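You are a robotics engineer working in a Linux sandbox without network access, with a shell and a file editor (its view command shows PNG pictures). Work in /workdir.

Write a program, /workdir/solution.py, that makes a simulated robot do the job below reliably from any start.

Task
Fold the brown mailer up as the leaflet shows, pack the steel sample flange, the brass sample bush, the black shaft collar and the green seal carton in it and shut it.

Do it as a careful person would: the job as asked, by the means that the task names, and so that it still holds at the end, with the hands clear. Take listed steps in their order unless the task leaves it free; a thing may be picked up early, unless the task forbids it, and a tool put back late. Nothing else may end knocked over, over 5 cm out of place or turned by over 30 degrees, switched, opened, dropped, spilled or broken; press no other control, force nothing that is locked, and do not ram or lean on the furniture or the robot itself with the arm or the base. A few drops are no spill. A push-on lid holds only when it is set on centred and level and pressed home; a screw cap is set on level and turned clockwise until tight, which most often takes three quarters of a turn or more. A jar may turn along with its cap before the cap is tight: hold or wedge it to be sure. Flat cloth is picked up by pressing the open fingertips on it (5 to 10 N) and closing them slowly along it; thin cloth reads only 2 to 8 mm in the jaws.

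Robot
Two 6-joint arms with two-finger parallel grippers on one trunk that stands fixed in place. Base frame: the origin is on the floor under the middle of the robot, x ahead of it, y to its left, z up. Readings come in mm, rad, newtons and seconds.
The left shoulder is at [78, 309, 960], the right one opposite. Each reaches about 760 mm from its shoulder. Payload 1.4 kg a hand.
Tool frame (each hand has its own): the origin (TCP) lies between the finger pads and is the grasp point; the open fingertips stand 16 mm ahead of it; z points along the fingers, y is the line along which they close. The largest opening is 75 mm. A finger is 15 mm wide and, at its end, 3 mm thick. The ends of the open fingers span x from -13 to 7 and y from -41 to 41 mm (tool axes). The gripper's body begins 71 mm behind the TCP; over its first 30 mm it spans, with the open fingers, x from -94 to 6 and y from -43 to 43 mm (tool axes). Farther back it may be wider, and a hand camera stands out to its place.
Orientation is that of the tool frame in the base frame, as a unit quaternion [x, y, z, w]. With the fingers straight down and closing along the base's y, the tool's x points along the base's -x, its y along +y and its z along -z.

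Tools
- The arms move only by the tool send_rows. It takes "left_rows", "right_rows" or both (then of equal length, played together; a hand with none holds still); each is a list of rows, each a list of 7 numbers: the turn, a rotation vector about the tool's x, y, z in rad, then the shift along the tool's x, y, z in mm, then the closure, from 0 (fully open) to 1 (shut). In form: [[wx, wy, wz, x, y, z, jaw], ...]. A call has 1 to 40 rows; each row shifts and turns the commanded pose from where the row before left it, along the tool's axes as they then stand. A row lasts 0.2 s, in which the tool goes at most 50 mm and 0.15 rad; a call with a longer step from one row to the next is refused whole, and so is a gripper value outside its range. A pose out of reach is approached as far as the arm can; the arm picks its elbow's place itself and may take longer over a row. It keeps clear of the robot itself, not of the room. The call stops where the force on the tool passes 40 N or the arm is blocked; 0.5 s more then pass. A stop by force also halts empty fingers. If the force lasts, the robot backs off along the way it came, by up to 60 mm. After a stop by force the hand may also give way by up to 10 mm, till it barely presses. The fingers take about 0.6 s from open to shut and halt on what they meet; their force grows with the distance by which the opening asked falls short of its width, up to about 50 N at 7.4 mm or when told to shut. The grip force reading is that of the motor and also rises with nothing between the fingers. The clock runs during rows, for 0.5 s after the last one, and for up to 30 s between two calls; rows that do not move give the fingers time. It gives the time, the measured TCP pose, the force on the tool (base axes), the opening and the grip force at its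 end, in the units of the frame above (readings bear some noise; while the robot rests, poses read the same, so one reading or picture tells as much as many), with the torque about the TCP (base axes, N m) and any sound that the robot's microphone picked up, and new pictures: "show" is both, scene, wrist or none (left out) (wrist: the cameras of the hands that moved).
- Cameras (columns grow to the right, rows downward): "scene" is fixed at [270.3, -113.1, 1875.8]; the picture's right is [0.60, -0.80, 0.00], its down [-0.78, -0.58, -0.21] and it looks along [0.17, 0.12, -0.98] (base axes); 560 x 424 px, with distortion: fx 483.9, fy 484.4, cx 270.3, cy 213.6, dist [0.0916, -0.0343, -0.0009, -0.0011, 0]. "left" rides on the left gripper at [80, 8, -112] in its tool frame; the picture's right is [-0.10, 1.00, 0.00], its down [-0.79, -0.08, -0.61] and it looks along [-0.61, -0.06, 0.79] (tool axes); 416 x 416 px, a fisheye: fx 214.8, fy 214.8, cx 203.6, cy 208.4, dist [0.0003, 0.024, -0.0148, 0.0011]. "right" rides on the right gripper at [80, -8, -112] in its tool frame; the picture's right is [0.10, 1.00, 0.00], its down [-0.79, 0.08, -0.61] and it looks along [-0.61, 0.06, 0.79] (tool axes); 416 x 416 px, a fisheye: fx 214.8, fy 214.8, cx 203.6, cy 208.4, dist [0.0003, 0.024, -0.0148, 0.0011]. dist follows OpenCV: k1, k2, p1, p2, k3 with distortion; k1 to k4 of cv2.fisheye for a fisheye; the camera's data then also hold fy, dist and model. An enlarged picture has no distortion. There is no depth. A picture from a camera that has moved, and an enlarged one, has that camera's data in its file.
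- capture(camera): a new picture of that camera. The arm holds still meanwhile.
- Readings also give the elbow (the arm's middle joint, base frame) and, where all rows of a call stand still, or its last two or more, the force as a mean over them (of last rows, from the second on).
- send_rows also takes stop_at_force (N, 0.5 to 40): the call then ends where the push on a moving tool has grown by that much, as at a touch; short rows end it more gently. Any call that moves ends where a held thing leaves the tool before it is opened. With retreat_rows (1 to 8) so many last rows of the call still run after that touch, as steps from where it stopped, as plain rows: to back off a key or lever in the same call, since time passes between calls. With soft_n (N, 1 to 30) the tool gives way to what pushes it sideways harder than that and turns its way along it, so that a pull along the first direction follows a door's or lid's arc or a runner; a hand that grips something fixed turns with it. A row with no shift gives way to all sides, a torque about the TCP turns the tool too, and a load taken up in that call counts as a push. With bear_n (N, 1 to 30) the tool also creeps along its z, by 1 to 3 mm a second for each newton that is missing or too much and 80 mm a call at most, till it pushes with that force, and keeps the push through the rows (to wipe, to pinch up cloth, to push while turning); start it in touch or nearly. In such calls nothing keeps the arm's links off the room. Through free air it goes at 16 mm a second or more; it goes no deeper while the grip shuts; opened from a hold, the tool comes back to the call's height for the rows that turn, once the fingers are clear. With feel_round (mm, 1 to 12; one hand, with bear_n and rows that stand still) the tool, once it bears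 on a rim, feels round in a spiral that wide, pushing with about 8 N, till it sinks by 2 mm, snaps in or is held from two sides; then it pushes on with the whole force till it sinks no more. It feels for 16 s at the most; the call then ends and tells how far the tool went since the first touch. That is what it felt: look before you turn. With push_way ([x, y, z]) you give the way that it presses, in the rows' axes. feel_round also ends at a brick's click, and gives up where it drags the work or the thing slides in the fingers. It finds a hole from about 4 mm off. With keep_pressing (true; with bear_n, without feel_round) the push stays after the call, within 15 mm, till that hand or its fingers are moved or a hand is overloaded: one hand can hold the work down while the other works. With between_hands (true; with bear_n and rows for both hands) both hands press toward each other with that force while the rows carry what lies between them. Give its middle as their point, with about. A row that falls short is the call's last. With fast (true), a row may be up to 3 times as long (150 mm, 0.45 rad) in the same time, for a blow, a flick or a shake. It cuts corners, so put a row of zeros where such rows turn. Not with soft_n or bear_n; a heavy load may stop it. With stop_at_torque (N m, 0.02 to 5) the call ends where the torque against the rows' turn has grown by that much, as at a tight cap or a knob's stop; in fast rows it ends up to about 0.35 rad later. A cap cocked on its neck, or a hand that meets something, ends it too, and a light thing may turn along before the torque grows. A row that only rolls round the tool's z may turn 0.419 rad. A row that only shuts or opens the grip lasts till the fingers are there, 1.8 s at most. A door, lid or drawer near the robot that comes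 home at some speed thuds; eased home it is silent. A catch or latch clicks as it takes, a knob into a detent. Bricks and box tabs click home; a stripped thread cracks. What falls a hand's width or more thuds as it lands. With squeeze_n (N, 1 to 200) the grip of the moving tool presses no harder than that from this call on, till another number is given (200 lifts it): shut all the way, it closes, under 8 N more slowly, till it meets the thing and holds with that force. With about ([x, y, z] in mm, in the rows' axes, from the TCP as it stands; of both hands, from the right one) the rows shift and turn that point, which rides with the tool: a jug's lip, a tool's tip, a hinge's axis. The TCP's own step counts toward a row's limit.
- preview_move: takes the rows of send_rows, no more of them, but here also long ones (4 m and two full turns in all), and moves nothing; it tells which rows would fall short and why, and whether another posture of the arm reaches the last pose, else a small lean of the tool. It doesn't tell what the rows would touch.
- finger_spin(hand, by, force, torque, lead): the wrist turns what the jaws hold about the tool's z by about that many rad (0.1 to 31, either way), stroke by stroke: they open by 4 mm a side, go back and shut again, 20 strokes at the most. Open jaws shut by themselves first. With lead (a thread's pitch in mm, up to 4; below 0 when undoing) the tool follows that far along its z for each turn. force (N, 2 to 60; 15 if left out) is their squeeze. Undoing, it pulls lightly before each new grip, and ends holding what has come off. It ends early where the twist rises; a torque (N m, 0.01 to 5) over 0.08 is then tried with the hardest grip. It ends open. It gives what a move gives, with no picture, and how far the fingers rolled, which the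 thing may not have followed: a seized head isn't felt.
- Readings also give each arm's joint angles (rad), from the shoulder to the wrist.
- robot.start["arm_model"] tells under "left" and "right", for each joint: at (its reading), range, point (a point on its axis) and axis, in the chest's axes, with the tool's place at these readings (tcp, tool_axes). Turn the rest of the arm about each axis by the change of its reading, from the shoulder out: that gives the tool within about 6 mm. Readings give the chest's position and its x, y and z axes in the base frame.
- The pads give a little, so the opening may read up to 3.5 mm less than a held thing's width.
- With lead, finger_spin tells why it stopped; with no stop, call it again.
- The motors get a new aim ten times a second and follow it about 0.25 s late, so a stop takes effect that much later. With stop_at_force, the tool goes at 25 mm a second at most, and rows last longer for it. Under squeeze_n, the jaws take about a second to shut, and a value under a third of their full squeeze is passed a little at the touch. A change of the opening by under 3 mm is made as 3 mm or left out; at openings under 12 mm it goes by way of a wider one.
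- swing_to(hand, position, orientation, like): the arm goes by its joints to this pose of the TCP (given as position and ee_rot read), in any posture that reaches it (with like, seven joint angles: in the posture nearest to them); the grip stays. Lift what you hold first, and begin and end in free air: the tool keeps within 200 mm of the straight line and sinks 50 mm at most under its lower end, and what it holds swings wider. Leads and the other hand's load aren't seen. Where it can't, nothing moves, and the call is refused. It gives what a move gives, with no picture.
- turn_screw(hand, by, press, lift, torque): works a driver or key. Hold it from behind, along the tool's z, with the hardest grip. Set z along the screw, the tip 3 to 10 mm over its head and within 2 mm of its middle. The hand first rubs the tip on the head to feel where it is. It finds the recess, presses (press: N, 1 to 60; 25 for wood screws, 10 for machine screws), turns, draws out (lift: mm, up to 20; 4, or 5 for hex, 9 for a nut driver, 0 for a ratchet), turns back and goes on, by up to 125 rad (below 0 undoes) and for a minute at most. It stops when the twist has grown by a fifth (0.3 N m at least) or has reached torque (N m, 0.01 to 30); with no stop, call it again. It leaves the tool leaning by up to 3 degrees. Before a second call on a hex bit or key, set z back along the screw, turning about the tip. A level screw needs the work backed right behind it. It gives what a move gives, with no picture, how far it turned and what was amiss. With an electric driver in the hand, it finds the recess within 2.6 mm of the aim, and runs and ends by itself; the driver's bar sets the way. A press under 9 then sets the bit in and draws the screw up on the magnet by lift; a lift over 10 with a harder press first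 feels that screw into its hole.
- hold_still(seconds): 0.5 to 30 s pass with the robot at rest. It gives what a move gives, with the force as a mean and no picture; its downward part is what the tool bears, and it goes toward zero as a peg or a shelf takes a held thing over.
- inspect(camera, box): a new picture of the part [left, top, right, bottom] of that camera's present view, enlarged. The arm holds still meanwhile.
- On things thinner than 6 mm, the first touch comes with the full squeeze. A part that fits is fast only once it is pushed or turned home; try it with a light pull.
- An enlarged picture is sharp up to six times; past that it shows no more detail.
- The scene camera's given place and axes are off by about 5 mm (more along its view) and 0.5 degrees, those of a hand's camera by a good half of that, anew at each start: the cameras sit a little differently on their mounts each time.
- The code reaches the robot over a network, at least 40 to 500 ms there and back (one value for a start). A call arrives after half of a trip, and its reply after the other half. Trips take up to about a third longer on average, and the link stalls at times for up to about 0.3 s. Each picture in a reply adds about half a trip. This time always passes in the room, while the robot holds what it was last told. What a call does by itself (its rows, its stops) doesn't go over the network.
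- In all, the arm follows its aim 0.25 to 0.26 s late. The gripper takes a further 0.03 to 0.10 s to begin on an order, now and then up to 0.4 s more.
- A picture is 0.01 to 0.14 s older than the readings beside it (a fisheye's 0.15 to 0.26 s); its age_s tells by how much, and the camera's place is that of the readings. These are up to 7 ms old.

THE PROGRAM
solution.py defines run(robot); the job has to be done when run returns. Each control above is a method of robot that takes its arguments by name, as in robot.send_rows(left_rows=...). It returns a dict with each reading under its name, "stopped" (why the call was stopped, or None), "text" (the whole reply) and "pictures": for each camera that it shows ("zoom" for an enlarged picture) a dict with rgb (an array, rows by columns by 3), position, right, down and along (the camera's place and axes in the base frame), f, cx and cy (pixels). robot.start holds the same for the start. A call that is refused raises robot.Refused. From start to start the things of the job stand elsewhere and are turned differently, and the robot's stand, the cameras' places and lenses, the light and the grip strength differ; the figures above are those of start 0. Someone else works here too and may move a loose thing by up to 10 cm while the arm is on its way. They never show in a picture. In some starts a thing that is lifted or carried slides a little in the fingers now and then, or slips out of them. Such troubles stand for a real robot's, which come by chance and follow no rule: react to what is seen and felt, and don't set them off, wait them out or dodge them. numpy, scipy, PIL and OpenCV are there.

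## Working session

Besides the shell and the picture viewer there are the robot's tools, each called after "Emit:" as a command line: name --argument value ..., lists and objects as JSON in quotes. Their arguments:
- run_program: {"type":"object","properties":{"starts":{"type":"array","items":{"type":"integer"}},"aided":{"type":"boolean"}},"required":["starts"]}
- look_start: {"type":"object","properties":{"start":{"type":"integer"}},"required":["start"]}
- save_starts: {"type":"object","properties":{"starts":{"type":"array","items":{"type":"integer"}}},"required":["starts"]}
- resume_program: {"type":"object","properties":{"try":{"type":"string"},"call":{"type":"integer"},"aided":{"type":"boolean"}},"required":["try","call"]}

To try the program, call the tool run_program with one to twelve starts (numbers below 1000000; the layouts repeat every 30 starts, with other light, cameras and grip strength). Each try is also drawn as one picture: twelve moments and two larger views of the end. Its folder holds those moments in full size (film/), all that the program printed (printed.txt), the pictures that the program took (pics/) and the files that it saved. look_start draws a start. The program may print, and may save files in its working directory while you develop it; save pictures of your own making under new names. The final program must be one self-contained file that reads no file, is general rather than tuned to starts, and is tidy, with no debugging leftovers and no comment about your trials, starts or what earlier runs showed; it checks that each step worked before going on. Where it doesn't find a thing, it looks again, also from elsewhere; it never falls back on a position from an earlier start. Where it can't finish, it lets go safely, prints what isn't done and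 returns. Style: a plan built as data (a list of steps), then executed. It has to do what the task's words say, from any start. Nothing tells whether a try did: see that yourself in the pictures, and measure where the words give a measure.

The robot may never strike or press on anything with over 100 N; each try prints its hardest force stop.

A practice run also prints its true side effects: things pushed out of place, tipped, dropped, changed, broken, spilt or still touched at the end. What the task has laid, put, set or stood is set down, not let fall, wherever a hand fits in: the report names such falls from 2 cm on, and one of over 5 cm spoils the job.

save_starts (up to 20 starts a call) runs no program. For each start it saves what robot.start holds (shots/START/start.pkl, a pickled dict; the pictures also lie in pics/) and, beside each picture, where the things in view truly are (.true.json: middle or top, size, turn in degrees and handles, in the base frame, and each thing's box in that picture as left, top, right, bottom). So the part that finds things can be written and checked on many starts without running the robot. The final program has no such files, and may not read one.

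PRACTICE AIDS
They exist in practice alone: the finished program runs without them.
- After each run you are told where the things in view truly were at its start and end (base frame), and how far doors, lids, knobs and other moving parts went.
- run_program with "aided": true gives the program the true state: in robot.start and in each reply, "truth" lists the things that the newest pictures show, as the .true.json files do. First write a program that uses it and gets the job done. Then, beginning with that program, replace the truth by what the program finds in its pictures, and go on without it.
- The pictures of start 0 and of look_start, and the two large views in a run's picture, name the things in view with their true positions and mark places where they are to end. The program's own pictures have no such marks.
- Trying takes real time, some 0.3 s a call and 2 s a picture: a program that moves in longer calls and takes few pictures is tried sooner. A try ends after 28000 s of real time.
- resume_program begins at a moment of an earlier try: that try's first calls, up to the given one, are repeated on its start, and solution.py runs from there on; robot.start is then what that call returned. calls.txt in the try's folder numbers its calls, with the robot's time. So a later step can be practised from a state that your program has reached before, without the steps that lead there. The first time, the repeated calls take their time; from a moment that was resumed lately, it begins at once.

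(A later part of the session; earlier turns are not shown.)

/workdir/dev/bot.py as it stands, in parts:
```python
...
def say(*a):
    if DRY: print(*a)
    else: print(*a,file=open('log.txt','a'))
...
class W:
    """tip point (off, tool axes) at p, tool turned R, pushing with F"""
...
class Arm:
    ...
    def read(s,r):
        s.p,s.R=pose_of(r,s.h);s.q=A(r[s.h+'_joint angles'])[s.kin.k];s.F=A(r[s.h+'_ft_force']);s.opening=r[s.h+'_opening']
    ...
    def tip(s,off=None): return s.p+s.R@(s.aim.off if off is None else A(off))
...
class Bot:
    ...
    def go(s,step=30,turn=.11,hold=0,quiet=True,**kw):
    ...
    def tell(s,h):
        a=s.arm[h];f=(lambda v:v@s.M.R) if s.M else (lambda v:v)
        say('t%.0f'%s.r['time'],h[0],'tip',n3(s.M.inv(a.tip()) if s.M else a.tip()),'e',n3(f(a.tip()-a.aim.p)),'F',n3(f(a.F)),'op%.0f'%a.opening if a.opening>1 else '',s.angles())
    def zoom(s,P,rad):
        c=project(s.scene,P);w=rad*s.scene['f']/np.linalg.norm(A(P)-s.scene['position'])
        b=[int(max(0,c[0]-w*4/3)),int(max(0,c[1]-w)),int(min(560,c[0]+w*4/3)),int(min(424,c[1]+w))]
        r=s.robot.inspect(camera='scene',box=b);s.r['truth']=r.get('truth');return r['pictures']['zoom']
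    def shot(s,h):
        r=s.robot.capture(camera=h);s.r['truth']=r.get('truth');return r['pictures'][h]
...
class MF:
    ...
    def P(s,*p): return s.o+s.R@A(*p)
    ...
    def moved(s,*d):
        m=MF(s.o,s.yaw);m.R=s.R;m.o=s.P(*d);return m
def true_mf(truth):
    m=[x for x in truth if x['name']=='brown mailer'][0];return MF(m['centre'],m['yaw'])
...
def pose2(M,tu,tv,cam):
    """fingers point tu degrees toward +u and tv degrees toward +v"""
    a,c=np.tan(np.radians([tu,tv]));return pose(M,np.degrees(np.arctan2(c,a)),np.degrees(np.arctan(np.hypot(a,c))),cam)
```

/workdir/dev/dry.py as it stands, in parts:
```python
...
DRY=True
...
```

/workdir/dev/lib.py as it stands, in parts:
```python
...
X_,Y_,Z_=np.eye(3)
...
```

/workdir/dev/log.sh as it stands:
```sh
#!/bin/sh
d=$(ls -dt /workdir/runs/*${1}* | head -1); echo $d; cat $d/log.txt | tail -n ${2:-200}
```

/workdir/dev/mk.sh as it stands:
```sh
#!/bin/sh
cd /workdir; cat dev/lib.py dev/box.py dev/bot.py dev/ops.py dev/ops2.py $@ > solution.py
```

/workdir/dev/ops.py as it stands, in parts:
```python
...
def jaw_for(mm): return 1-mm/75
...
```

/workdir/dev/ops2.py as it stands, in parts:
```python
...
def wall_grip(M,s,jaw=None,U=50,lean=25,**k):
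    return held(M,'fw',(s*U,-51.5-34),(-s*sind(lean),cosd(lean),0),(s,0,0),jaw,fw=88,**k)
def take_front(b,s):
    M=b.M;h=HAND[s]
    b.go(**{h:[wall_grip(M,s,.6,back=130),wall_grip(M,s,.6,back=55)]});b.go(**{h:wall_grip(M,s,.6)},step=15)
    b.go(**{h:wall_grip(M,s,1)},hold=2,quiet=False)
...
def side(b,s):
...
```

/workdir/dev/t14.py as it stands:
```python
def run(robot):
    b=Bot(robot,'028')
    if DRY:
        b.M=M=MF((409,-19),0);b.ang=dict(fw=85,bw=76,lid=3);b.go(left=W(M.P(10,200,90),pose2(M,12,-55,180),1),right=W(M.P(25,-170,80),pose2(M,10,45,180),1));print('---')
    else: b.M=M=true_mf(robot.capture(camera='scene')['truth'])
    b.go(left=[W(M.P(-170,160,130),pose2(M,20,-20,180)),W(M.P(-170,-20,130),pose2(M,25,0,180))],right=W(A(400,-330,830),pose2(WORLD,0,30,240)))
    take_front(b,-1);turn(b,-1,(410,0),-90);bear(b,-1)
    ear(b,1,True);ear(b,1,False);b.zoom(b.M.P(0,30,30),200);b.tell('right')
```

```bash
cd /workdir; ls runs/028_start14 runs/028_start14/pics runs/028_start14/film; cat dev/geo.py | head -40; ls start0/pics pics | head -30; cat dev/sheet.py
```

```text
runs/028_start14:
calls.txt
film
film.png
log.pkl
log.txt
pics
printed.txt
solution.py
states.pkl

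runs/028_start14/film:
00_18s.png
01_20s.png
02_26s.png
03_31s.png
04_39s.png
05_46s.png
06_59s.png
07_65s.png
08_74s.png
09_80s.png
10_87s.png
11_92s.png

runs/028_start14/pics:
011_scene.json
011_scene.png
030_zoom.json
030_zoom.png
055_zoom.json
055_zoom.png
import sys,pickle,re
sys.path.insert(0,'/workdir/dev')
from lib import *
from scipy.spatial import cKDTree
def box(x,y,z,d=8):
    g=[np.linspace(a,b,max(2,int(abs(b-a)/d)+1)) for a,b in(x,y,z)]
    P=np.stack(np.meshgrid(*g,indexing='ij'),-1)
    m=np.ones(P.shape[:3],bool);m[1:-1,1:-1,1:-1]=False
    return P[m]
def cyl(a,b,r,d=8):
    a,b=A(a),A(b);z=unit(b-a);R=frame(z,X_ if abs(z[0])<.8 else Y_);o=[]
    for t in np.linspace(0,1,max(2,int(np.linalg.norm(b-a)/d)+1)):
        for rr in ([r] if 0<t<1 else [r,r*.5]):
            for p in np.linspace(0,6.283,max(4,int(6.283*rr/d)),endpoint=False): o.append(a+t*(b-a)+rr*(R[:,0]*np.cos(p)+R[:,1]*np.sin(p)))
    return np.array(o)
def fingers(jaw,d=3):
    o=[];g=37.5*(1-jaw)
    for z in np.arange(16,-54,-d):
        x0=np.interp(-z,[-16,5,26,39,46,60],[-6,-23,-42,-62,-90,-90]);x1=np.interp(-z,[-16,10,45],[6,8,13]);t=np.interp(-z,[-16,5,20,48],[3,7,12,24])
        x2=min(x1,np.interp(-z,[-16,10,53],[6,8,13]))
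        for x in np.linspace(x0,x2,max(2,int((x2-x0)/d)+1)):
            for y in(g,min(g+t,48)): o+=[(x,y,z),(x,-y,z)]
    return np.array(o)
def hand(h,jaw):
    s=1 if h=='left' else -1
    return {'fing':fingers(jaw),'body':box((-90,12),(-48,48),(-88,-53)),'motor':cyl((-44,0,-88),(-44,0,-135),30),
            'cam':box((68,92),(8*s-12,8*s+12),(-124,-100)),'stick':cyl((0,8*s,-95),(75,8*s,-115),6)}
def arm(h,K,q,jaw):
    p,R,J,P=K.fk(q,True);Wx=J[3:].T
    o={k:p+v@R.T for k,v in hand(h,jaw).items()}
    c5=p+R@A(-44,0,-166)
    o['j5']=cyl(c5-Wx[4]*40,c5+Wx[4]*40,30)
    o['l4']=cyl(P[4],P[4]+(P[3]-c5),25)
    o['j4']=cyl(P[3]-Wx[3]*35,P[3]+Wx[3]*35,30)
    o['fore']=cyl(P[2],P[3],32,12)
    return o
def gap(a,b):
    best=(1e9,)
    for k,u in a.items():
        T=cKDTree(u)
pics:

start0/pics:
000_left.json
000_left.png
000_right.json
000_right.png
000_scene.json
000_scene.png
import sys,glob,os
from PIL import Image,ImageDraw
# sheet.py [run] [first] [last] [cols] [scale]
run=sys.argv[1] if len(sys.argv)>1 and sys.argv[1]!='-' else sorted(glob.glob('/workdir/runs/*'),key=os.path.getmtime)[-1]
if not os.path.isdir(run): run=glob.glob('/workdir/runs/'+run+'*')[0]
a=int(sys.argv[2]) if len(sys.argv)>2 else 1;b=int(sys.argv[3]) if len(sys.argv)>3 else 9999
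cols=int(sys.argv[4]) if len(sys.argv)>4 else 3;sc=float(sys.argv[5]) if len(sys.argv)>5 else 1
f=[x for x in sorted(glob.glob(run+'/pics/*.png')) if a<=int(os.path.basename(x).split('_')[0])<=b]
if len(sys.argv)>6: f=[x for x in f if any(k in x for k in sys.argv[6].split(','))]
ims=[Image.open(x).convert('RGB') for x in f];w=int(max(i.width for i in ims)*sc);h=int(424*sc)
cols=min(cols,len(f))
W=Image.new('RGB',(w*cols,h*((len(f)+cols-1)//cols)))
for i,(x,im) in enumerate(zip(f,ims)):
    im=im.resize((int(im.width*sc),int(im.height*sc)),Image.LANCZOS);ImageDraw.Draw(im).text((3,3),os.path.basename(x)[:-4],fill=(255,0,0));W.paste(im,(w*(i%cols),h*(i//cols)))
W.save('/tmp/a.png');print(run,len(f),W.size)
```

```bash
cd /workdir; python3 dev/dry.py dev/t14.py
```

```text
  l+r guard 404 hands 99 table 86 minx 183 joint 0.11    <<<<
---
  l+r guard 192 hands 99 table 89 minx 96 joint 0.42    <<<<
  l guard 155 hands 99 table 81 minx 122 joint 0.63    <<<<
  l guard 178 hands 99 table 31 minx 210 joint 0.88  
  l guard 179 hands 99 table 31 minx 227 joint 0.97 l.fw:-1 
  l guard 191 hands 99 table 31 minx 216 joint 1.00 l.fw:-1 l.lfe:5 l.bw:-1 l.lid:-1 l.lbe:5 l.lw:-1 l.flap:-1 
  l guard 343 hands 99 table 31 minx 280 joint 1.03 l.fw:-1 
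  r guard 186 hands 99 table 16 minx 357 joint 0.60 l.fw:-1 r.rbe:-1 r.rw:-1 
  r guard 171 hands 92 table 17 minx 334 joint 0.80 l.fw:-1 r.rbe:-1 r.rw:1 
  r guard 140 hands 64 table 26 minx 319 joint 0.75 l.fw:-1 r.rbe:-1 
  r guard 115 hands 37 table 26 minx 323 joint 0.76 l.fw:-1 r.rbe:5 
  r guard 128 hands 47 table 27 minx 318 joint 0.75 l.fw:-1 r.rbe:0 
  r guard 186 hands 99 table 22 minx 286 joint 0.51 l.fw:-1 
  r guard 176 hands 99 table 22 minx 300 joint 0.69 l.fw:-1 r.rfe:-1 
  r guard 147 hands 72 table 23 minx 339 joint 0.69 l.fw:-1 r.rfe:-1 
  r guard 120 hands 45 table 23 minx 318 joint 0.72 l.fw:-1 r.fw:5 r.rfe:-1 
  r guard 134 hands 56 table 24 minx 335 joint 0.68 l.fw:-1 r.rfe:0 
```

```bash
cd /workdir; python3 - <<'E'
s=open('dev/ops2.py').read()
s=s.replace("b.go(**{h:[wall_grip(M,s,.6,back=130),wall_grip(M,s,.6,back=55)]});b.go(**{h:wall_grip(M,s,.6)},step=15)",
"b.go(**{h:[wall_grip(M.moved(0,0,30),s,.6,back=50),wall_grip(M,s,.6,back=50)]});b.go(**{h:wall_grip(M,s,.6)},step=15)")
open('dev/ops2.py','w').write(s)
s=open('dev/t14.py').read()
s=s.replace("left=[W(M.P(-170,160,130),pose2(M,20,-20,180)),W(M.P(-170,-20,130),pose2(M,25,0,180))]","left=[W(M.P(-155,170,150),pose2(M,10,-20,110)),W(M.P(-155,0,150),pose2(M,10,-20,110)),W(M.P(-110,-55,130),pose2(M,15,-10,130))]")
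open('dev/t14.py','w').write(s)
E
python3 dev/dry.py dev/t14.py | head -8
```

```text
  l+r guard 404 hands 99 table 86 minx 183 joint 0.11    <<<<
---
  l+r guard 160 hands 99 table 88 minx 185 joint 0.51    <<<<
  l guard 167 hands 99 table 76 minx 196 joint 0.76  
  l guard 178 hands 99 table 31 minx 211 joint 0.88  
  l guard 179 hands 99 table 31 minx 227 joint 0.97 l.fw:-1 
  l guard 191 hands 99 table 31 minx 216 joint 1.00 l.fw:-1 l.lfe:5 l.bw:-1 l.lid:-1 l.lbe:5 l.lw:-1 l.flap:-1 
  l guard 343 hands 99 table 31 minx 280 joint 1.03 l.fw:-1 
```

```bash
cd /workdir; sh dev/mk.sh dev/t14.py; tail -3 runs/028_start14/calls.txt
```

```text
39 86.9 s send_rows
40 91.0 s send_rows
41 91.2 s inspect
```

Emit:
resume_program --try "028_start14" --call 41 --aided true

```text
start 14: the program ran to its end; ended at 131 s after 18 calls; force stops 0; side effects: sample box front is still touched; picture: runs/029_start14/film.png
truly, at the start (base frame, mm): brown mailer middle [414.0, -15.0, 721.0], turned -84.0 degrees; steel sample flange middle [363.0, 288.0, 729.0], turned -167.0 degrees; brown mailer inside top [418.0, -15.0, 723.0], turned -84.0 degrees; brass sample bush middle [500.0, 265.0, 730.0], turned 93.0 degrees; black shaft collar middle [505.0, -233.0, 729.0], turned 64.0 degrees; green seal carton middle [566.0, -346.0, 729.0], turned -19.0 degrees; brown mailer left front ear middle [324.0, 89.0, 721.0], turned to -0.0 degrees (shut 90.0, open 0.0); brown mailer left outer wall middle [402.0, 107.0, 721.0], turned to -0.0 degrees (shut 90.0, open 0.0); brown mailer left wall top middle [398.0, 139.0, 721.0], turned to -0.0 degrees (shut 90.0, open 0.0); brown mailer left inner wall middle [395.0, 170.0, 721.0], turned to -0.0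 degrees (shut 90.0, open 0.0); brown mailer front wall middle [334.0, -23.0, 721.0], turned to 0.0 degrees (shut 90.0, open 0.0); brown mailer left back ear middle [481.0, 105.0, 721.0], turned to 0.0 degrees (shut 90.0, open 0.0); brown mailer back wall middle [494.0, -7.0, 721.0], turned to -0.0 degrees (shut 90.0, open 0.0); brown mailer right front ear middle [347.0, -135.0, 721.0], turned to -0.0 degrees (shut 90.0, open 0.0); brown mailer left lid wing middle [563.0, 104.0, 721.0], turned to 0.0 degrees (shut 90.0, open 0.0); brown mailer right outer wall middle [427.0, -137.0, 721.0], turned to -0.0 degrees (shut 90.0, open 0.0)
truly, at the end (base frame, mm): brown mailer middle [425.0, -9.0, 721.0], turned -89.0 degrees; steel sample flange middle [363.0, 288.0, 729.0], turned -167.0 degrees; brown mailer inside top [429.0, -9.0, 723.0], turned -89.0 degrees; brass sample bush middle [500.0, 265.0, 730.0], turned 93.0 degrees; black shaft collar middle [519.0, -245.0, 729.0], turned 49.0 degrees; green seal carton middle [566.0, -346.0, 729.0], turned -19.0 degrees; brown mailer front wall middle [370.0, -10.0, 750.0], turned to 83.5 degrees (shut 90.0, open 0.0); brown mailer right front ear middle [394.0, -104.0, 751.0], turned to 79.7 degrees (shut 90.0, open 0.0); brown mailer right wall top middle [428.0, -164.0, 722.0], turned to 0.0 degrees (shut 90.0, open 0.0); brown mailer left front ear middle [368.0, 102.0, 749.0], turned to -0.9 degrees (shut 90.0, open 0.0); brown mailer right outer wall middle [427.0, -132.0, 722.0], turned to 0.9 degrees (shut 90.0, open 0.0); brown mailer right inner wall middle [428.0, -195.0, 723.0], turned to -0.0 degrees (shut 90.0, open 0.0); brown mailer right back ear middle [472.0, -105.0, 756.0], turned to 72.4 degrees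 (shut 90.0, open 0.0); brown mailer left outer wall middle [423.0, 113.0, 722.0], turned to 0.4 degrees (shut 90.0, open 0.0); brown mailer left wall top middle [422.0, 146.0, 722.0], turned to -0.1 degrees (shut 90.0, open 0.0); brown mailer back wall middle [490.0, -8.0, 747.0], turned to 62.1 degrees (shut 90.0, open 0.0)
truly, parts that move: brown mailer left front ear turns from 90 (shut) to 0 (open) degrees: -0 at the start, -14 to 0.3 on the way, -0.9 at the end; brown mailer left outer wall turns from 90 (shut) to 0 (open) degrees: -0 at the start, -0 to 0.4 on the way, 0.4 at the end; brown mailer left wall top turns from 90 (shut) to 0 (open) degrees: -0 at the start, -0.1 to -0 on the way, -0.1 at the end; brown mailer left inner wall turns from 90 (shut) to 0 (open) degrees: -0 at the start, -0 to -0 on the way, -0 at the end; brown mailer front wall turns from 90 (shut) to 0 (open) degrees: 0 at the start, 0 to 143.1 on the way, 83.5 at the end; brown mailer left back ear turns from 90 (shut) to 0 (open) degrees: 0 at the start, -4.5 to 0.4 on the way, -1.1 at the end; brown mailer back wall turns from 90 (shut) to 0 (open) degrees: -0 at the start, -0.1 to 138 on the way, 62.1 at the end; brown mailer right front ear turns from 90 (shut) to 0 (open) degrees: -0 at the start, -14 to 155.1 on the way, 79.7 at the end
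```

```bash
cd /workdir; sh dev/log.sh; python3 dev/sheet.py - 1 999 2 1 zoom
```

```text
/workdir/runs/029_start14
t103 l tip -44,-55,40 e 6,-2,5 F -2,2,0 op2 fw=89 bw=71 lid=3 @411,-29,-1
t108 l tip -40,62,42 e 12,-7,7 F -1,0,2 op2 fw=83 bw=70 lid=3 @426,-9,-89 tilt1
t109 l tip -55,-59,37 e 5,9,2 F -1,-1,12 op2 fw=83 bw=70 lid=3 @425,-9,-89
t113 r tip 135,82,14 e 11,7,3 F 4,0,2  rbe=-8 fw=83 bw=69 @425,-9,-89
t115 r tip 127,48,26 e 8,8,3 F 1,2,1  rbe=37 fw=83 @425,-9,-89
      lag 10.2 model 0.9 bias 1.1
t116 r tip 83,20,30 e -8,-5,1 F 1,-0,0  rbe=101 fw=83 bw=72 @425,-9,-89
      lag -7.9 model 1.7 bias -0.1
t118 r tip 60,44,31 e -3,8,6 F 1,-3,2  rbe=142 fw=83 bw=62 lid=3 @425,-9,-89
      lag -5.9 model 2.6 bias -1.3
t120 r tip 134,32,54 e -1,0,2 F -0,1,-1  fw=83 rbe=72 @425,-9,-89
t123 r tip 124,-72,17 e 0,-1,-1 F -0,-1,1  fw=84 rbe=72 bw=62 @425,-9,-89
t125 r tip 117,-38,20 e -2,-4,1 F 0,-3,2  rfe=38 fw=84 rbe=72 bw=62 @425,-9,-89
      lag 1.8 model 0.9 bias 0.2
t127 r tip 87,-15,22 e -5,3,2 F 0,-2,2  rfe=98 fw=84 rbe=72 bw=62 @425,-9,-89
      lag -4.9 model 1.7 bias -0.7
t128 r tip 65,-38,16 e 2,-8,-3 F 1,2,-1  rfe=155 fw=84 rbe=72 bw=62 @425,-9,-89
      lag -5.6 model 2.6 bias -1.2
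t131 r tip 135,-24,46 e -0,0,1 F -1,0,-1  fw=84 rfe=80 rbe=72 bw=62 @425,-9,-89
t131 r tip 135,-24,46 e -0,0,1 F -1,0,-1  fw=84 rfe=80 rbe=72 bw=62 @425,-9,-89
/workdir/runs/029_start14 2 (1120, 424)
```

View /workdir/runs/029_start14/film.png

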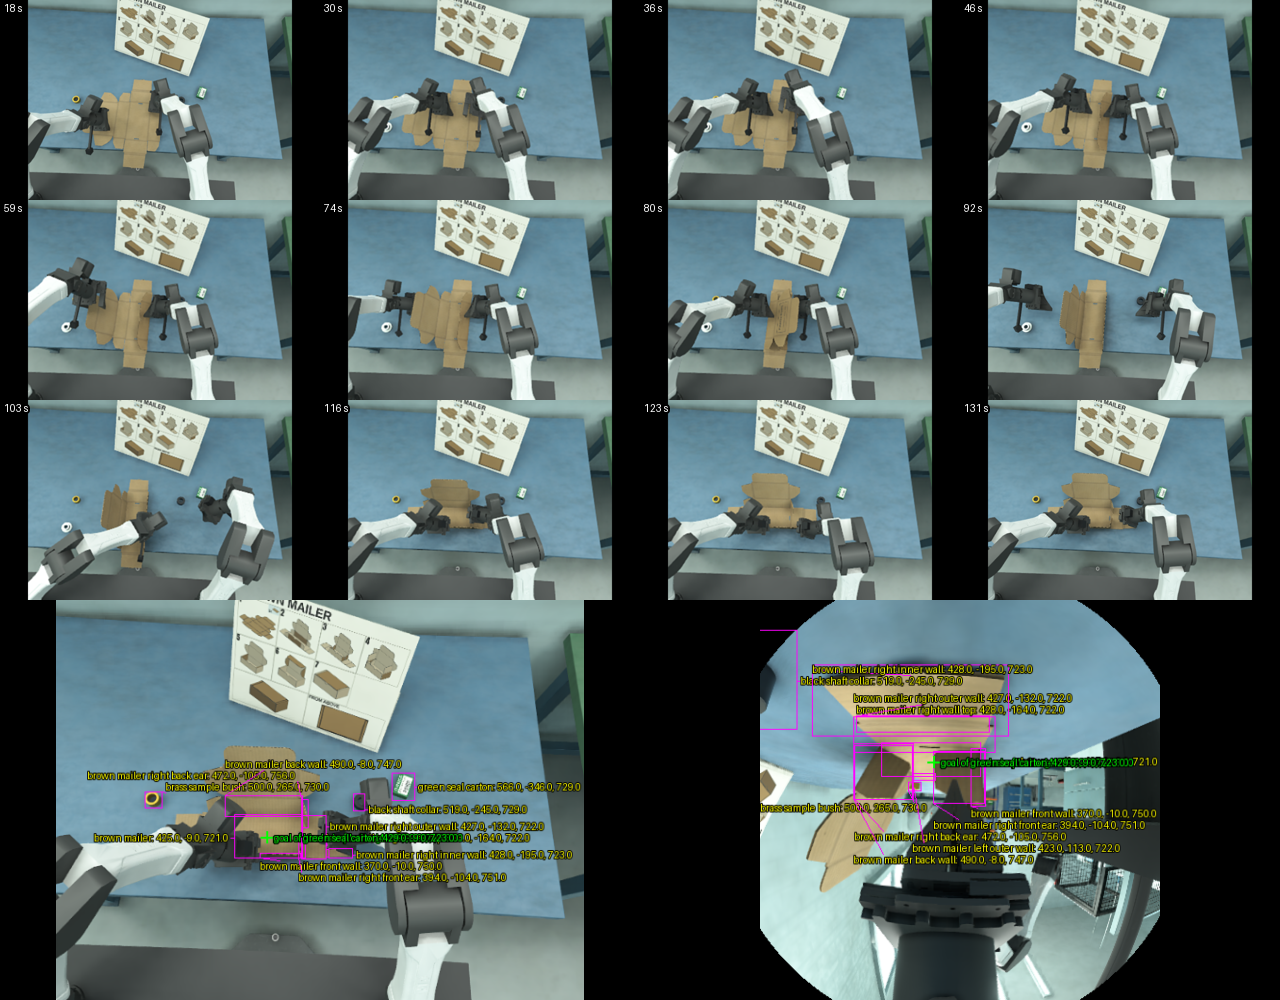

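```bash
cd /workdir
tail -1 runs/029_start14/calls.txt
cat > dev/t15.py <<'E'
def run(robot):
    b=Bot(robot,'029')
    if DRY:
        b.M=M=MF((425,-9),-89);b.ang=dict(fw=85,bw=62,lid=3,rfe=80,rbe=72);w=wall_grip(M,-1,1,F=-Z_*14);b.go(left=w,right=W(M.P(135,-24,46),pose2(M,-50,0,0),1));print('---')
    else: b.M=M=true_mf(robot.capture(camera='scene')['truth'])
    side(b,1);b.zoom(b.M.P(0,30,30),200);b.shot('right');b.tell('right')
E
python3 dev/dry.py dev/t15.py
```

```text
59 130.9 s inspect
  l+r guard 190 hands 99 table 31 minx 170 joint 0.14 l.fw:-1   <<<<
---
  l+r guard 232 hands 99 table 33 minx 301 joint 0.18 l.fw:-1 
  r guard 278 hands 99 table 16 minx 378 joint 0.19 l.fw:-1 
  l guard 243 hands 99 table 31 minx 291 joint 1.06 l.fw:-1 
  r guard 192 hands 99 table 28 minx 376 joint 0.41 l.fw:-1 r.ri:-1 
  r guard 112 hands 48 table 80 minx 373 joint 0.68 l.fw:-1 
  r guard 131 hands 61 table 67 minx 374 joint 0.25 l.fw:-1 r.ri:-1 
  r guard 224 hands 99 table 63 minx 295 joint 0.40 l.fw:-1 
  r guard 180 hands 99 table 68 minx 299 joint 1.06 l.fw:-1 r.ri:-1 
  r guard 115 hands 44 table 70 minx 298 joint 1.10 l.fw:-1 r.ri:6 
  r guard 86 hands 29 table 54 minx 291 joint 1.14 l.fw:-1 r.rfe:6 r.ro:7 
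  r guard 63 hands 25 table 40 minx 289 joint 1.15 l.fw:-1 r.rfe:-1 r.ro:-1 r.rt:-1 r.ri:6 
  r guard 57 hands 27 table 32 minx 290 joint 1.13 l.fw:-1 r.rfe:-1 r.ro:-1 r.rt:-1 r.ri:-1 
```

```bash
cd /workdir; sh dev/mk.sh dev/t15.py
```

```text
(no output)
```

Emit:
resume_program --try "029_start14" --call 59 --aided true

```text
start 14: the program ran to its end; ended at 159 s after 15 calls; force stops 0; side effects: sample box front is still touched; sample box right side is still touched; sample box right inner is still touched; picture: runs/030_start14/film.png
truly, at the start (base frame, mm): brown mailer middle [414.0, -15.0, 721.0], turned -84.0 degrees; steel sample flange middle [363.0, 288.0, 729.0], turned -167.0 degrees; brown mailer inside top [418.0, -15.0, 723.0], turned -84.0 degrees; brass sample bush middle [500.0, 265.0, 730.0], turned 93.0 degrees; black shaft collar middle [505.0, -233.0, 729.0], turned 64.0 degrees; green seal carton middle [566.0, -346.0, 729.0], turned -19.0 degrees; brown mailer left front ear middle [324.0, 89.0, 721.0], turned to -0.0 degrees (shut 90.0, open 0.0); brown mailer left outer wall middle [402.0, 107.0, 721.0], turned to -0.0 degrees (shut 90.0, open 0.0); brown mailer left wall top middle [398.0, 139.0, 721.0], turned to -0.0 degrees (shut 90.0, open 0.0); brown mailer left inner wall middle [395.0, 170.0, 721.0], turned to -0.0 degrees (shut 90.0, open 0.0); brown mailer front wall middle [334.0, -23.0, 721.0], turned to 0.0 degrees (shut 90.0, open 0.0); brown mailer left back ear middle [481.0, 105.0, 721.0], turned to 0.0 degrees (shut 90.0, open 0.0); brown mailer back wall middle [494.0, -7.0, 721.0], turned to -0.0 degrees (shut 90.0, open 0.0); brown mailer right front ear middle [347.0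, -135.0, 721.0], turned to -0.0 degrees (shut 90.0, open 0.0); brown mailer left lid wing middle [563.0, 104.0, 721.0], turned to 0.0 degrees (shut 90.0, open 0.0); brown mailer right outer wall middle [427.0, -137.0, 721.0], turned to -0.0 degrees (shut 90.0, open 0.0)
truly, at the end (base frame, mm): brown mailer middle [419.0, 1.0, 721.0], turned -89.0 degrees; steel sample flange middle [363.0, 288.0, 729.0], turned -167.0 degrees; brown mailer inside top [423.0, 1.0, 723.0], turned -89.0 degrees; brass sample bush middle [500.0, 265.0, 730.0], turned 93.0 degrees; black shaft collar middle [519.0, -245.0, 729.0], turned 49.0 degrees; green seal carton middle [566.0, -346.0, 729.0], turned -19.0 degrees; brown mailer right wall top middle [421.0, -90.0, 781.0], turned to 58.9 degrees (shut 90.0, open 0.0); brown mailer right inner wall middle [421.0, -85.0, 755.0], turned to 117.3 degrees (shut 90.0, open 0.0); brown mailer right outer wall middle [421.0, -93.0, 751.0], turned to 90.0 degrees (shut 90.0, open 0.0); brown mailer right front ear middle [390.0, -90.0, 751.0], turned to 89.5 degrees (shut 90.0, open 0.0); brown mailer front wall middle [365.0, -1.0, 750.0], turned to 85.2 degrees (shut 90.0, open 0.0); brown mailer right back ear middle [465.0, -88.0, 756.0], turned to 89.8 degrees (shut 90.0, open 0.0); brown mailer left front ear middle [362.0, 112.0, 749.0], turned to -0.9 degrees (shut 90.0, open 0.0); brown mailer left outer wall middle [416.0, 123.0, 722.0], turned to 0.7 degrees (shut 90.0, open 0.0); brown mailer right lid wing middle [519.0, -100.0, 819.0], turned to 0.5 degrees (shut 90.0, open 0.0); brown mailer back wall middle [484.0, 2.0, 747.0], turned to 62.9 degrees (shut 90.0, open 0.0)
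truly, parts that move: brown mailer left front ear turns from 90 (shut) to 0 (open) degrees: -0 at the start, -0.9 to -0 on the way, -0.9 at the end; brown mailer left outer wall turns from 90 (shut) to 0 (open) degrees: -0 at the start, -0 to 2.7 on the way, 0.7 at the end; brown mailer left wall top turns from 90 (shut) to 0 (open) degrees: -0 at the start, -0.1 to 3.1 on the way, 1.2 at the end; brown mailer left inner wall turns from 90 (shut) to 0 (open) degrees: -0 at the start, -0 to -0 on the way, -0 at the end; brown mailer front wall turns from 90 (shut) to 0 (open) degrees: 0 at the start, 0 to 89 on the way, 85.2 at the end; brown mailer left back ear turns from 90 (shut) to 0 (open) degrees: 0 at the start, -1.1 to 0 on the way, -0.9 at the end; brown mailer back wall turns from 90 (shut) to 0 (open) degrees: -0 at the start, -0 to 72.7 on the way, 62.9 at the end; brown mailer right front ear turns from 90 (shut) to 0 (open) degrees: -0 at the start, -0.9 to 155.1 on the way, 89.5 at the end
```

```bash
cd /workdir; sh dev/log.sh; python3 dev/sheet.py - 1 999 2 1 zoom,right; grep -i -n "click\|sound" runs/030_start14/printed.txt runs/030_start14/log.txt | head
```

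```text
/workdir/runs/030_start14
t133 l tip -60,-58,47 e 5,9,7 F 1,3,1 op2 fw=83 lo=3 lt=3 bw=62 rfe=80 @421,-7,-91 tilt6
t135 r tip 199,5,12 e 7,5,-0 F 4,2,-1  fw=83 rt=2 lo=3 ro=4 lt=2 bw=62 rbe=72 @423,2,-90 tilt5
t137 l tip -64,-62,38 e -4,5,3 F -4,-2,17 op2 ri=8 fw=85 rt=9 ro=10 bw=62 rbe=72 rfe=80 @419,1,-89
t139 r tip 134,3,94 e 1,3,1 F 2,3,-0  ri=9 fw=85 rt=10 ro=55 rbe=72 rfe=84 @419,1,-89
      lag 1.4 model 0.8 bias 0.2
t142 r tip 57,-3,75 e 4,-3,-1 F 3,-2,4  ri=12 rt=49 fw=85 ro=91 rfe=92 rbe=92 bw=62 @419,1,-89
      lag -0.4 model 1.2 bias 0.2
t145 r tip 229,1,70 e -1,1,0 F -2,-2,1  fw=85 rt=22 bw=62 rfe=81 ro=45 @419,1,-89
t149 r tip 165,-10,79 e 0,-0,1 F 1,-2,2 op75 fw=85 rt=22 ro=45 bw=62 rfe=81 @419,1,-89
t151 r tip 114,-9,101 e -1,1,2 F 1,-0,-2 op75 ri=2 fw=85 rt=25 ro=63 rfe=85 rbe=74 @419,1,-89
      lag -0.7 model 0.3 bias -0.1
t153 r tip 54,-8,86 e 0,2,2 F 2,-2,2 op75 rt=40 ri=10 fw=85 ro=90 rfe=89 rbe=90 @419,1,-89
      lag 1.7 model 1.2 bias 0.4
t154 r tip 51,-8,58 e 3,2,2 F 2,-1,4 op50 rt=64 ri=33 ro=90 rfe=90 fw=85 rbe=95 bw=62 @419,1,-89
      lag 1.4 model 1.7 bias 0.6
t156 r tip 61,-6,39 e -1,4,9 F 1,-2,3 op28 rt=65 ri=77 ro=88 rfe=89 fw=85 rbe=88 bw=62 @419,1,-89
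      lag 5.6 model 2.1 bias 1.2
t158 r tip 82,-6,33 e -8,4,14 F -0,-2,6 op10 rt=59 ri=117 ro=90 rfe=90 fw=85 rbe=90 bw=63 @419,1,-89
t158 r tip 82,-6,33 e -8,4,14 F -0,-2,6 op10 rt=59 ri=117 ro=90 rfe=90 fw=85 rbe=90 bw=63 @419,1,-89
/workdir/runs/030_start14 3 (1120, 848)
```

View /tmp/a.png

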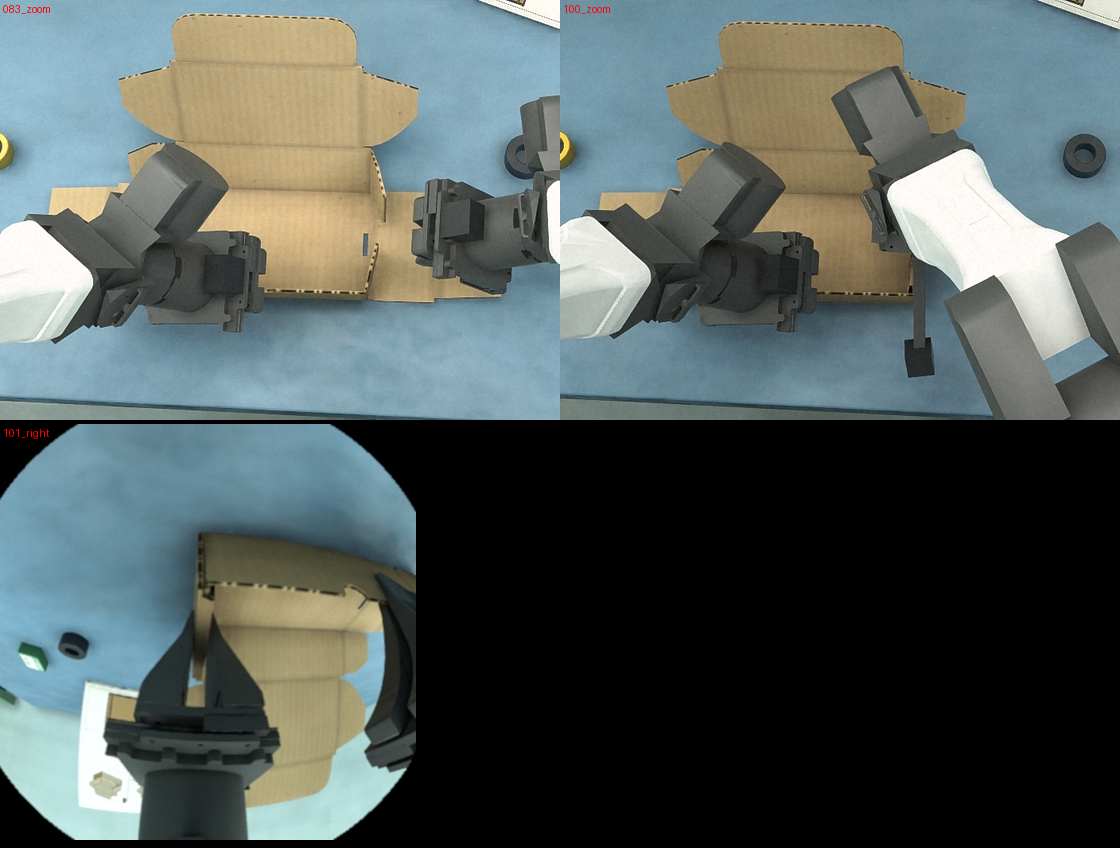

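```bash
cd /workdir
tail -1 runs/030_start14/calls.txt
cat > dev/t16.py <<'E'
def run(robot):
    b=Bot(robot,'030');b.M=M=true_mf(robot.capture(camera='scene')['truth']);a=b.R
    R=a.aim.R;p=M.P(89.8,-10,0);g=lambda w,**k:b.go(right=w,quiet=False,hold=3,step=6,**k)
    g([W(a.tip(),jaw=jaw_for(17)),W(p+Z_*12,jaw=jaw_for(17))])
    g(W(p+Z_*12,jaw=1),squeeze_n=4);say(b.r['text'][-400:],list(b.r))
    g(W(p+Z_*12,jaw=1,F=-Z_*6))
    g(W(p+Z_*12,jaw=1,F=-Z_*12))
    b.shot('right')
    g([W(p+Z_*12,jaw=1),W(p+Z_*12,jaw=.5)])
    b.shot('right');b.tell('right')
E
sh dev/mk.sh dev/t16.py
```

```text
74 158.8 s capture
```

Emit:
resume_program --try "030_start14" --call 74 --aided true

```text
start 14: the program ran to its end; ended at 171 s after 8 calls; force stops 0; side effects: sample box front is still touched; sample box right inner is still touched; picture: runs/031_start14/film.png
truly, at the start (base frame, mm): brown mailer middle [414.0, -15.0, 721.0], turned -84.0 degrees; steel sample flange middle [363.0, 288.0, 729.0], turned -167.0 degrees; brown mailer inside top [418.0, -15.0, 723.0], turned -84.0 degrees; brass sample bush middle [500.0, 265.0, 730.0], turned 93.0 degrees; black shaft collar middle [505.0, -233.0, 729.0], turned 64.0 degrees; green seal carton middle [566.0, -346.0, 729.0], turned -19.0 degrees; brown mailer left front ear middle [324.0, 89.0, 721.0], turned to -0.0 degrees (shut 90.0, open 0.0); brown mailer left outer wall middle [402.0, 107.0, 721.0], turned to -0.0 degrees (shut 90.0, open 0.0); brown mailer left wall top middle [398.0, 139.0, 721.0], turned to -0.0 degrees (shut 90.0, open 0.0); brown mailer left inner wall middle [395.0, 170.0, 721.0], turned to -0.0 degrees (shut 90.0, open 0.0); brown mailer front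 wall middle [334.0, -23.0, 721.0], turned to 0.0 degrees (shut 90.0, open 0.0); brown mailer left back ear middle [481.0, 105.0, 721.0], turned to 0.0 degrees (shut 90.0, open 0.0); brown mailer back wall middle [494.0, -7.0, 721.0], turned to -0.0 degrees (shut 90.0, open 0.0); brown mailer right front ear middle [347.0, -135.0, 721.0], turned to -0.0 degrees (shut 90.0, open 0.0); brown mailer left lid wing middle [563.0, 104.0, 721.0], turned to 0.0 degrees (shut 90.0, open 0.0); brown mailer right outer wall middle [427.0, -137.0, 721.0], turned to -0.0 degrees (shut 90.0, open 0.0)
truly, at the end (base frame, mm): brown mailer middle [419.0, 0.0, 721.0], turned -89.0 degrees; brown mailer inside top [423.0, 0.0, 723.0], turned -89.0 degrees; brass sample bush middle [500.0, 265.0, 730.0], turned 93.0 degrees; black shaft collar middle [519.0, -245.0, 729.0], turned 49.0 degrees; green seal carton middle [566.0, -346.0, 729.0], turned -19.0 degrees; brown mailer right inner wall middle [421.0, -77.0, 759.0], turned to 104.1 degrees (shut 90.0, open 0.0); brown mailer right outer wall middle [421.0, -94.0, 751.0], turned to 88.7 degrees (shut 90.0, open 0.0); brown mailer right front ear middle [390.0, -91.0, 751.0], turned to 89.3 degrees (shut 90.0, open 0.0); brown mailer right wall top middle [421.0, -92.0, 782.0], turned to 50.3 degrees (shut 90.0, open 0.0); brown mailer front wall middle [365.0, -1.0, 750.0], turned to 85.1 degrees (shut 90.0, open 0.0); brown mailer right back ear middle [465.0, -89.0, 756.0], turned to 88.8 degrees (shut 90.0, open 0.0); brown mailer left front ear middle [363.0, 111.0, 749.0], turned to -0.9 degrees (shut 90.0, open 0.0); brown mailer left outer wall middle [417.0, 123.0, 722.0], turned to 0.7 degrees (shut 90.0, open 0.0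); brown mailer back wall middle [484.0, 1.0, 748.0], turned to 63.7 degrees (shut 90.0, open 0.0); brown mailer left wall top middle [416.0, 155.0, 722.0], turned to 1.2 degrees (shut 90.0, open 0.0); brown mailer right lid wing middle [518.0, -101.0, 820.0], turned to 0.5 degrees (shut 90.0, open 0.0)
truly, parts that move: brown mailer left front ear turns from 90 (shut) to 0 (open) degrees: -0 at the start, -0.9 to -0 on the way, -0.9 at the end; brown mailer left outer wall turns from 90 (shut) to 0 (open) degrees: -0 at the start, -0 to 2.7 on the way, 0.7 at the end; brown mailer left wall top turns from 90 (shut) to 0 (open) degrees: -0 at the start, -0.1 to 3.1 on the way, 1.2 at the end; brown mailer left inner wall turns from 90 (shut) to 0 (open) degrees: -0 at the start, -0 to 0.4 on the way, 0.4 at the end; brown mailer front wall turns from 90 (shut) to 0 (open) degrees: 0 at the start, 0 to 85.3 on the way, 85.1 at the end; brown mailer left back ear turns from 90 (shut) to 0 (open) degrees: 0 at the start, -1.1 to 0 on the way, -0.9 at the end; brown mailer back wall turns from 90 (shut) to 0 (open) degrees: -0 at the start, -0 to 63.7 on the way, 63.7 at the end; brown mailer right front ear turns from 90 (shut) to 0 (open) degrees: -0 at the start, -0 to 91.5 on the way, 89.3 at the end
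```

```bash
cd /workdir; sh dev/log.sh; python3 dev/sheet.py - 102 999 2 1 right
```

```text
/workdir/runs/031_start14
t162 r tip 87,-0,32 e -3,10,20 F 1,-1,12 op17 rt=50 ri=113 ro=89 rfe=89 fw=85 rbe=89 bw=63 @419,0,-89
t164 r tip 87,-0,32 e -3,10,20 F 1,-0,13 op17 rt=51 ri=112 ro=89 rfe=89 fw=85 rbe=89 bw=63 @419,0,-89
.9, 12.8]
right_mean force: [-0.02, -1.78, 11.84]
right_moment: [0.08, 0.1, 0.07]
right_opening: 17.2
right_grasp_force: 7.8
right_joint angles: [0.543, 0.696, 0.0, 1.763, 0.426, 1.703, 0.501]
right_elbow: [222.0, -202.0, 1162.9]
right joints allow a turn about the tool's z of: [1.571, -1.222]
chest position: [-0.4, 0.0, 960.2]
chest axes: [[1.0, 0.0, 0.0004], [0.0, 1.0, 0.0], [-0.0004, 0.0, 1.0]] ['stopped', 'text', 'time', 'left_position', 'left_ee_rot', 'left_ft_force', 'left_mean force', 'left_moment', 'left_opening', 'left_grasp_force', 'left_joint angles', 'left_elbow', 'right_position', 'right_ee_rot', 'right_ft_force', 'right_mean force', 'right_moment', 'right_opening', 'right_grasp_force', 'right_joint angles', 'right_elbow', "right joints allow a turn about the tool's z of", 'chest position', 'chest axes', 'truth', 'pictures']
t166 r tip 87,-0,28 e -2,10,16 F 1,-1,13 op18 ri=112 rt=51 ro=89 rfe=89 rbe=89 fw=85 bw=64 @419,0,-89
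t167 r tip 86,-2,15 e -4,8,3 F 0,0,13 op20 ri=113 ro=89 rfe=89 rt=52 rbe=89 fw=85 bw=64 @419,0,-89
t170 r tip 83,-4,13 e -7,6,1 F 0,1,1 op38 ri=104 ro=89 rfe=89 rt=50 fw=85 rbe=89 bw=64 @419,0,-89
t170 r tip 83,-4,13 e -7,6,1 F 0,1,1 op38 ri=104 ro=89 rfe=89 rt=50 fw=85 rbe=89 bw=64 @419,0,-89
/workdir/runs/031_start14 3 (832, 848)
```

View /tmp/a.png

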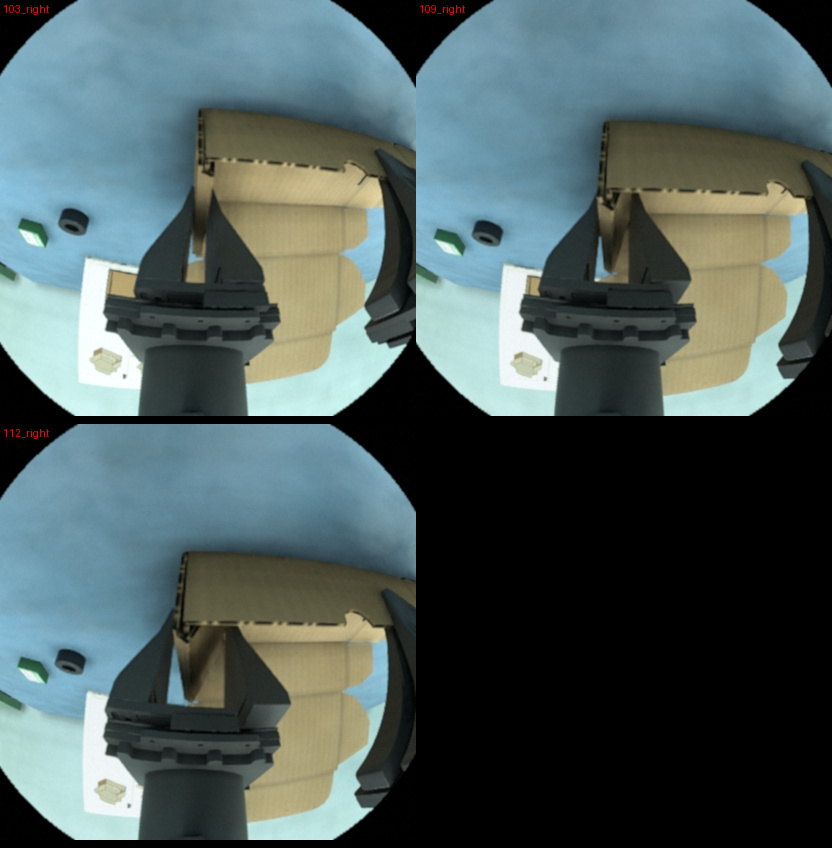

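```bash
cd /workdir
tail -22 runs/028_start14/log.txt; tail -14 runs/028_start14/calls.txt; grep -n "fw=1[3-6]" runs/027_start14/log.txt | head -12
```

```text
      lag -0.3 model 1.0 bias -0.1
t59 l tip 10,207,125 e -0,-7,-2 F -2,5,2 op75 fw=143 flap=6 rfe=-13 lid=38 bw=10 lfe=-13 @410,-43,-2
      lag -2.7 model 1.2 bias -0.6
t61 l tip 11,279,133 e 1,2,-2 F 3,-0,-0 op75 fw=143 rfe=-13 lfe=-13 lid=10 @410,-43,-2
t65 l tip 12,228,9 e 2,3,-1 F 2,3,-1  fw=143 lid=16 rfe=-14 lfe=-14 @410,-43,-2
t67 l tip 9,153,143 e -1,3,-4 F 3,2,-2  flap=3 fw=143 lid=37 rfe=-14 bw=29 lfe=-14 @410,-43,-2
      lag 5.2 model 0.6 bias 0.7
t70 l tip 11,-17,166 e 1,-2,2 F -2,3,1  flap=3 fw=143 lid=34 bw=89 rfe=-14 lfe=-14 @410,-43,-2
      lag -1.6 model 1.0 bias 0.2
t74 l tip 10,131,27 e -0,1,1 F 0,0,1  fw=143 lid=17 bw=40 rfe=-14 lfe=-14 @410,-43,-2
t76 l tip 10,70,42 e -0,-1,1 F 0,2,-3  fw=143 bw=69 lid=17 rfe=-14 lfe=-14 @410,-43,-2
      lag -1.4 model 2.6 bias -0.2
t78 l tip 11,38,48 e 1,-4,3 F 2,2,-0  fw=143 bw=110 lid=17 rfe=-14 @410,-43,-2
      lag -3.3 model 5.1 bias -1.3
t80 l tip 11,22,33 e 1,4,2 F -2,7,8  fw=143 bw=136 lid=-3 rfe=-14 @410,-43,-2
      lag 4.1 model 6.6 bias 0.1
t81 l tip 11,21,32 e 1,3,2 F -3,7,8  fw=143 bw=137 lid=-5 rfe=-14 rbe=-3 lbe=-3 @410,-43,-2
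      lag 3.4 model 6.6 bias 1.4
t82 l tip 10,24,29 e -1,3,-3 F 3,2,9  bw=138 fw=143 lid=-6 rfe=-14 rbe=-4 lbe=-4 @410,-43,-2
t87 l tip 13,202,93 e 3,2,3 F -1,-2,-2  fw=143 rfe=-14 bw=75 lfe=-14 lid=3 @410,-43,-2
t91 r tip 24,-170,79 e -1,0,-1 F -1,0,-1  lid=3 bw=73 fw=85 @409,-19,0
t91 l tip 13,202,93 e 3,2,3 F 0,0,-2  lid=3 bw=73 fw=85 @409,-19,0
28 59.0 s send_rows
29 61.0 s send_rows
30 64.6 s send_rows
31 67.0 s send_rows
32 69.5 s send_rows
33 74.2 s send_rows
34 76.5 s send_rows
35 78.1 s send_rows
36 79.7 s send_rows
37 80.7 s send_rows
38 82.3 s send_rows
39 86.9 s send_rows
40 91.0 s send_rows
41 91.2 s inspect
3:t31 r tip 20,-103,14 e 0,-3,-9 F 0,-10,-3 op75 fw=13 @411,-43,-2
17:t45 r tip 22,-19,31 e -3,2,1 F -4,-4,5  fw=135 @411,-43,-2
19:t47 r tip 21,-15,24 e -4,-4,13 F -3,-8,14  fw=144 rfe=-19 lfe=-19 @411,-43,-2
21:t48 r tip 21,-13,20 e -4,-3,11 F -3,-6,16  fw=148 rfe=-30 lfe=-30 @411,-43,-2
23:t49 r tip 21,-11,16 e -4,-1,8 F -1,-6,18  fw=153 rfe=-50 lfe=-50 @411,-43,-2
25:t51 r tip 18,-14,10 e -2,-2,-7 F 2,2,15  fw=162 rfe=-74 lfe=-74 @411,-43,-2
26:t51 l tip 28,33,55 e 3,0,5 F 2,-0,-2  fw=162 rfe=-74 lfe=-74 @411,-43,-2
27:t60 l tip 8,258,-0 e -1,0,0 F -1,7,4 op75 fw=162 rfe=-76 lfe=-76 @411,-43,-2
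28:t62 l tip 8,240,83 e 0,-0,1 F -0,6,0 op75 fw=162 flap=5 rfe=-76 lid=14 bw=12 lfe=-76 @411,-43,-2
30:t64 l tip 9,205,125 e 1,-9,-2 F -1,3,-0 op75 fw=162 flap=6 rfe=-76 lid=36 bw=13 lfe=-76 @411,-43,-2
32:t66 l tip 8,275,134 e -1,0,-1 F 1,-0,-1 op75 fw=162 rfe=-76 lfe=-76 lid=9 @411,-43,-2
33:t69 l tip 11,233,10 e 1,4,-1 F 3,2,-1  fw=162 rfe=-76 lid=14 lfe=-76 @411,-43,-2
```

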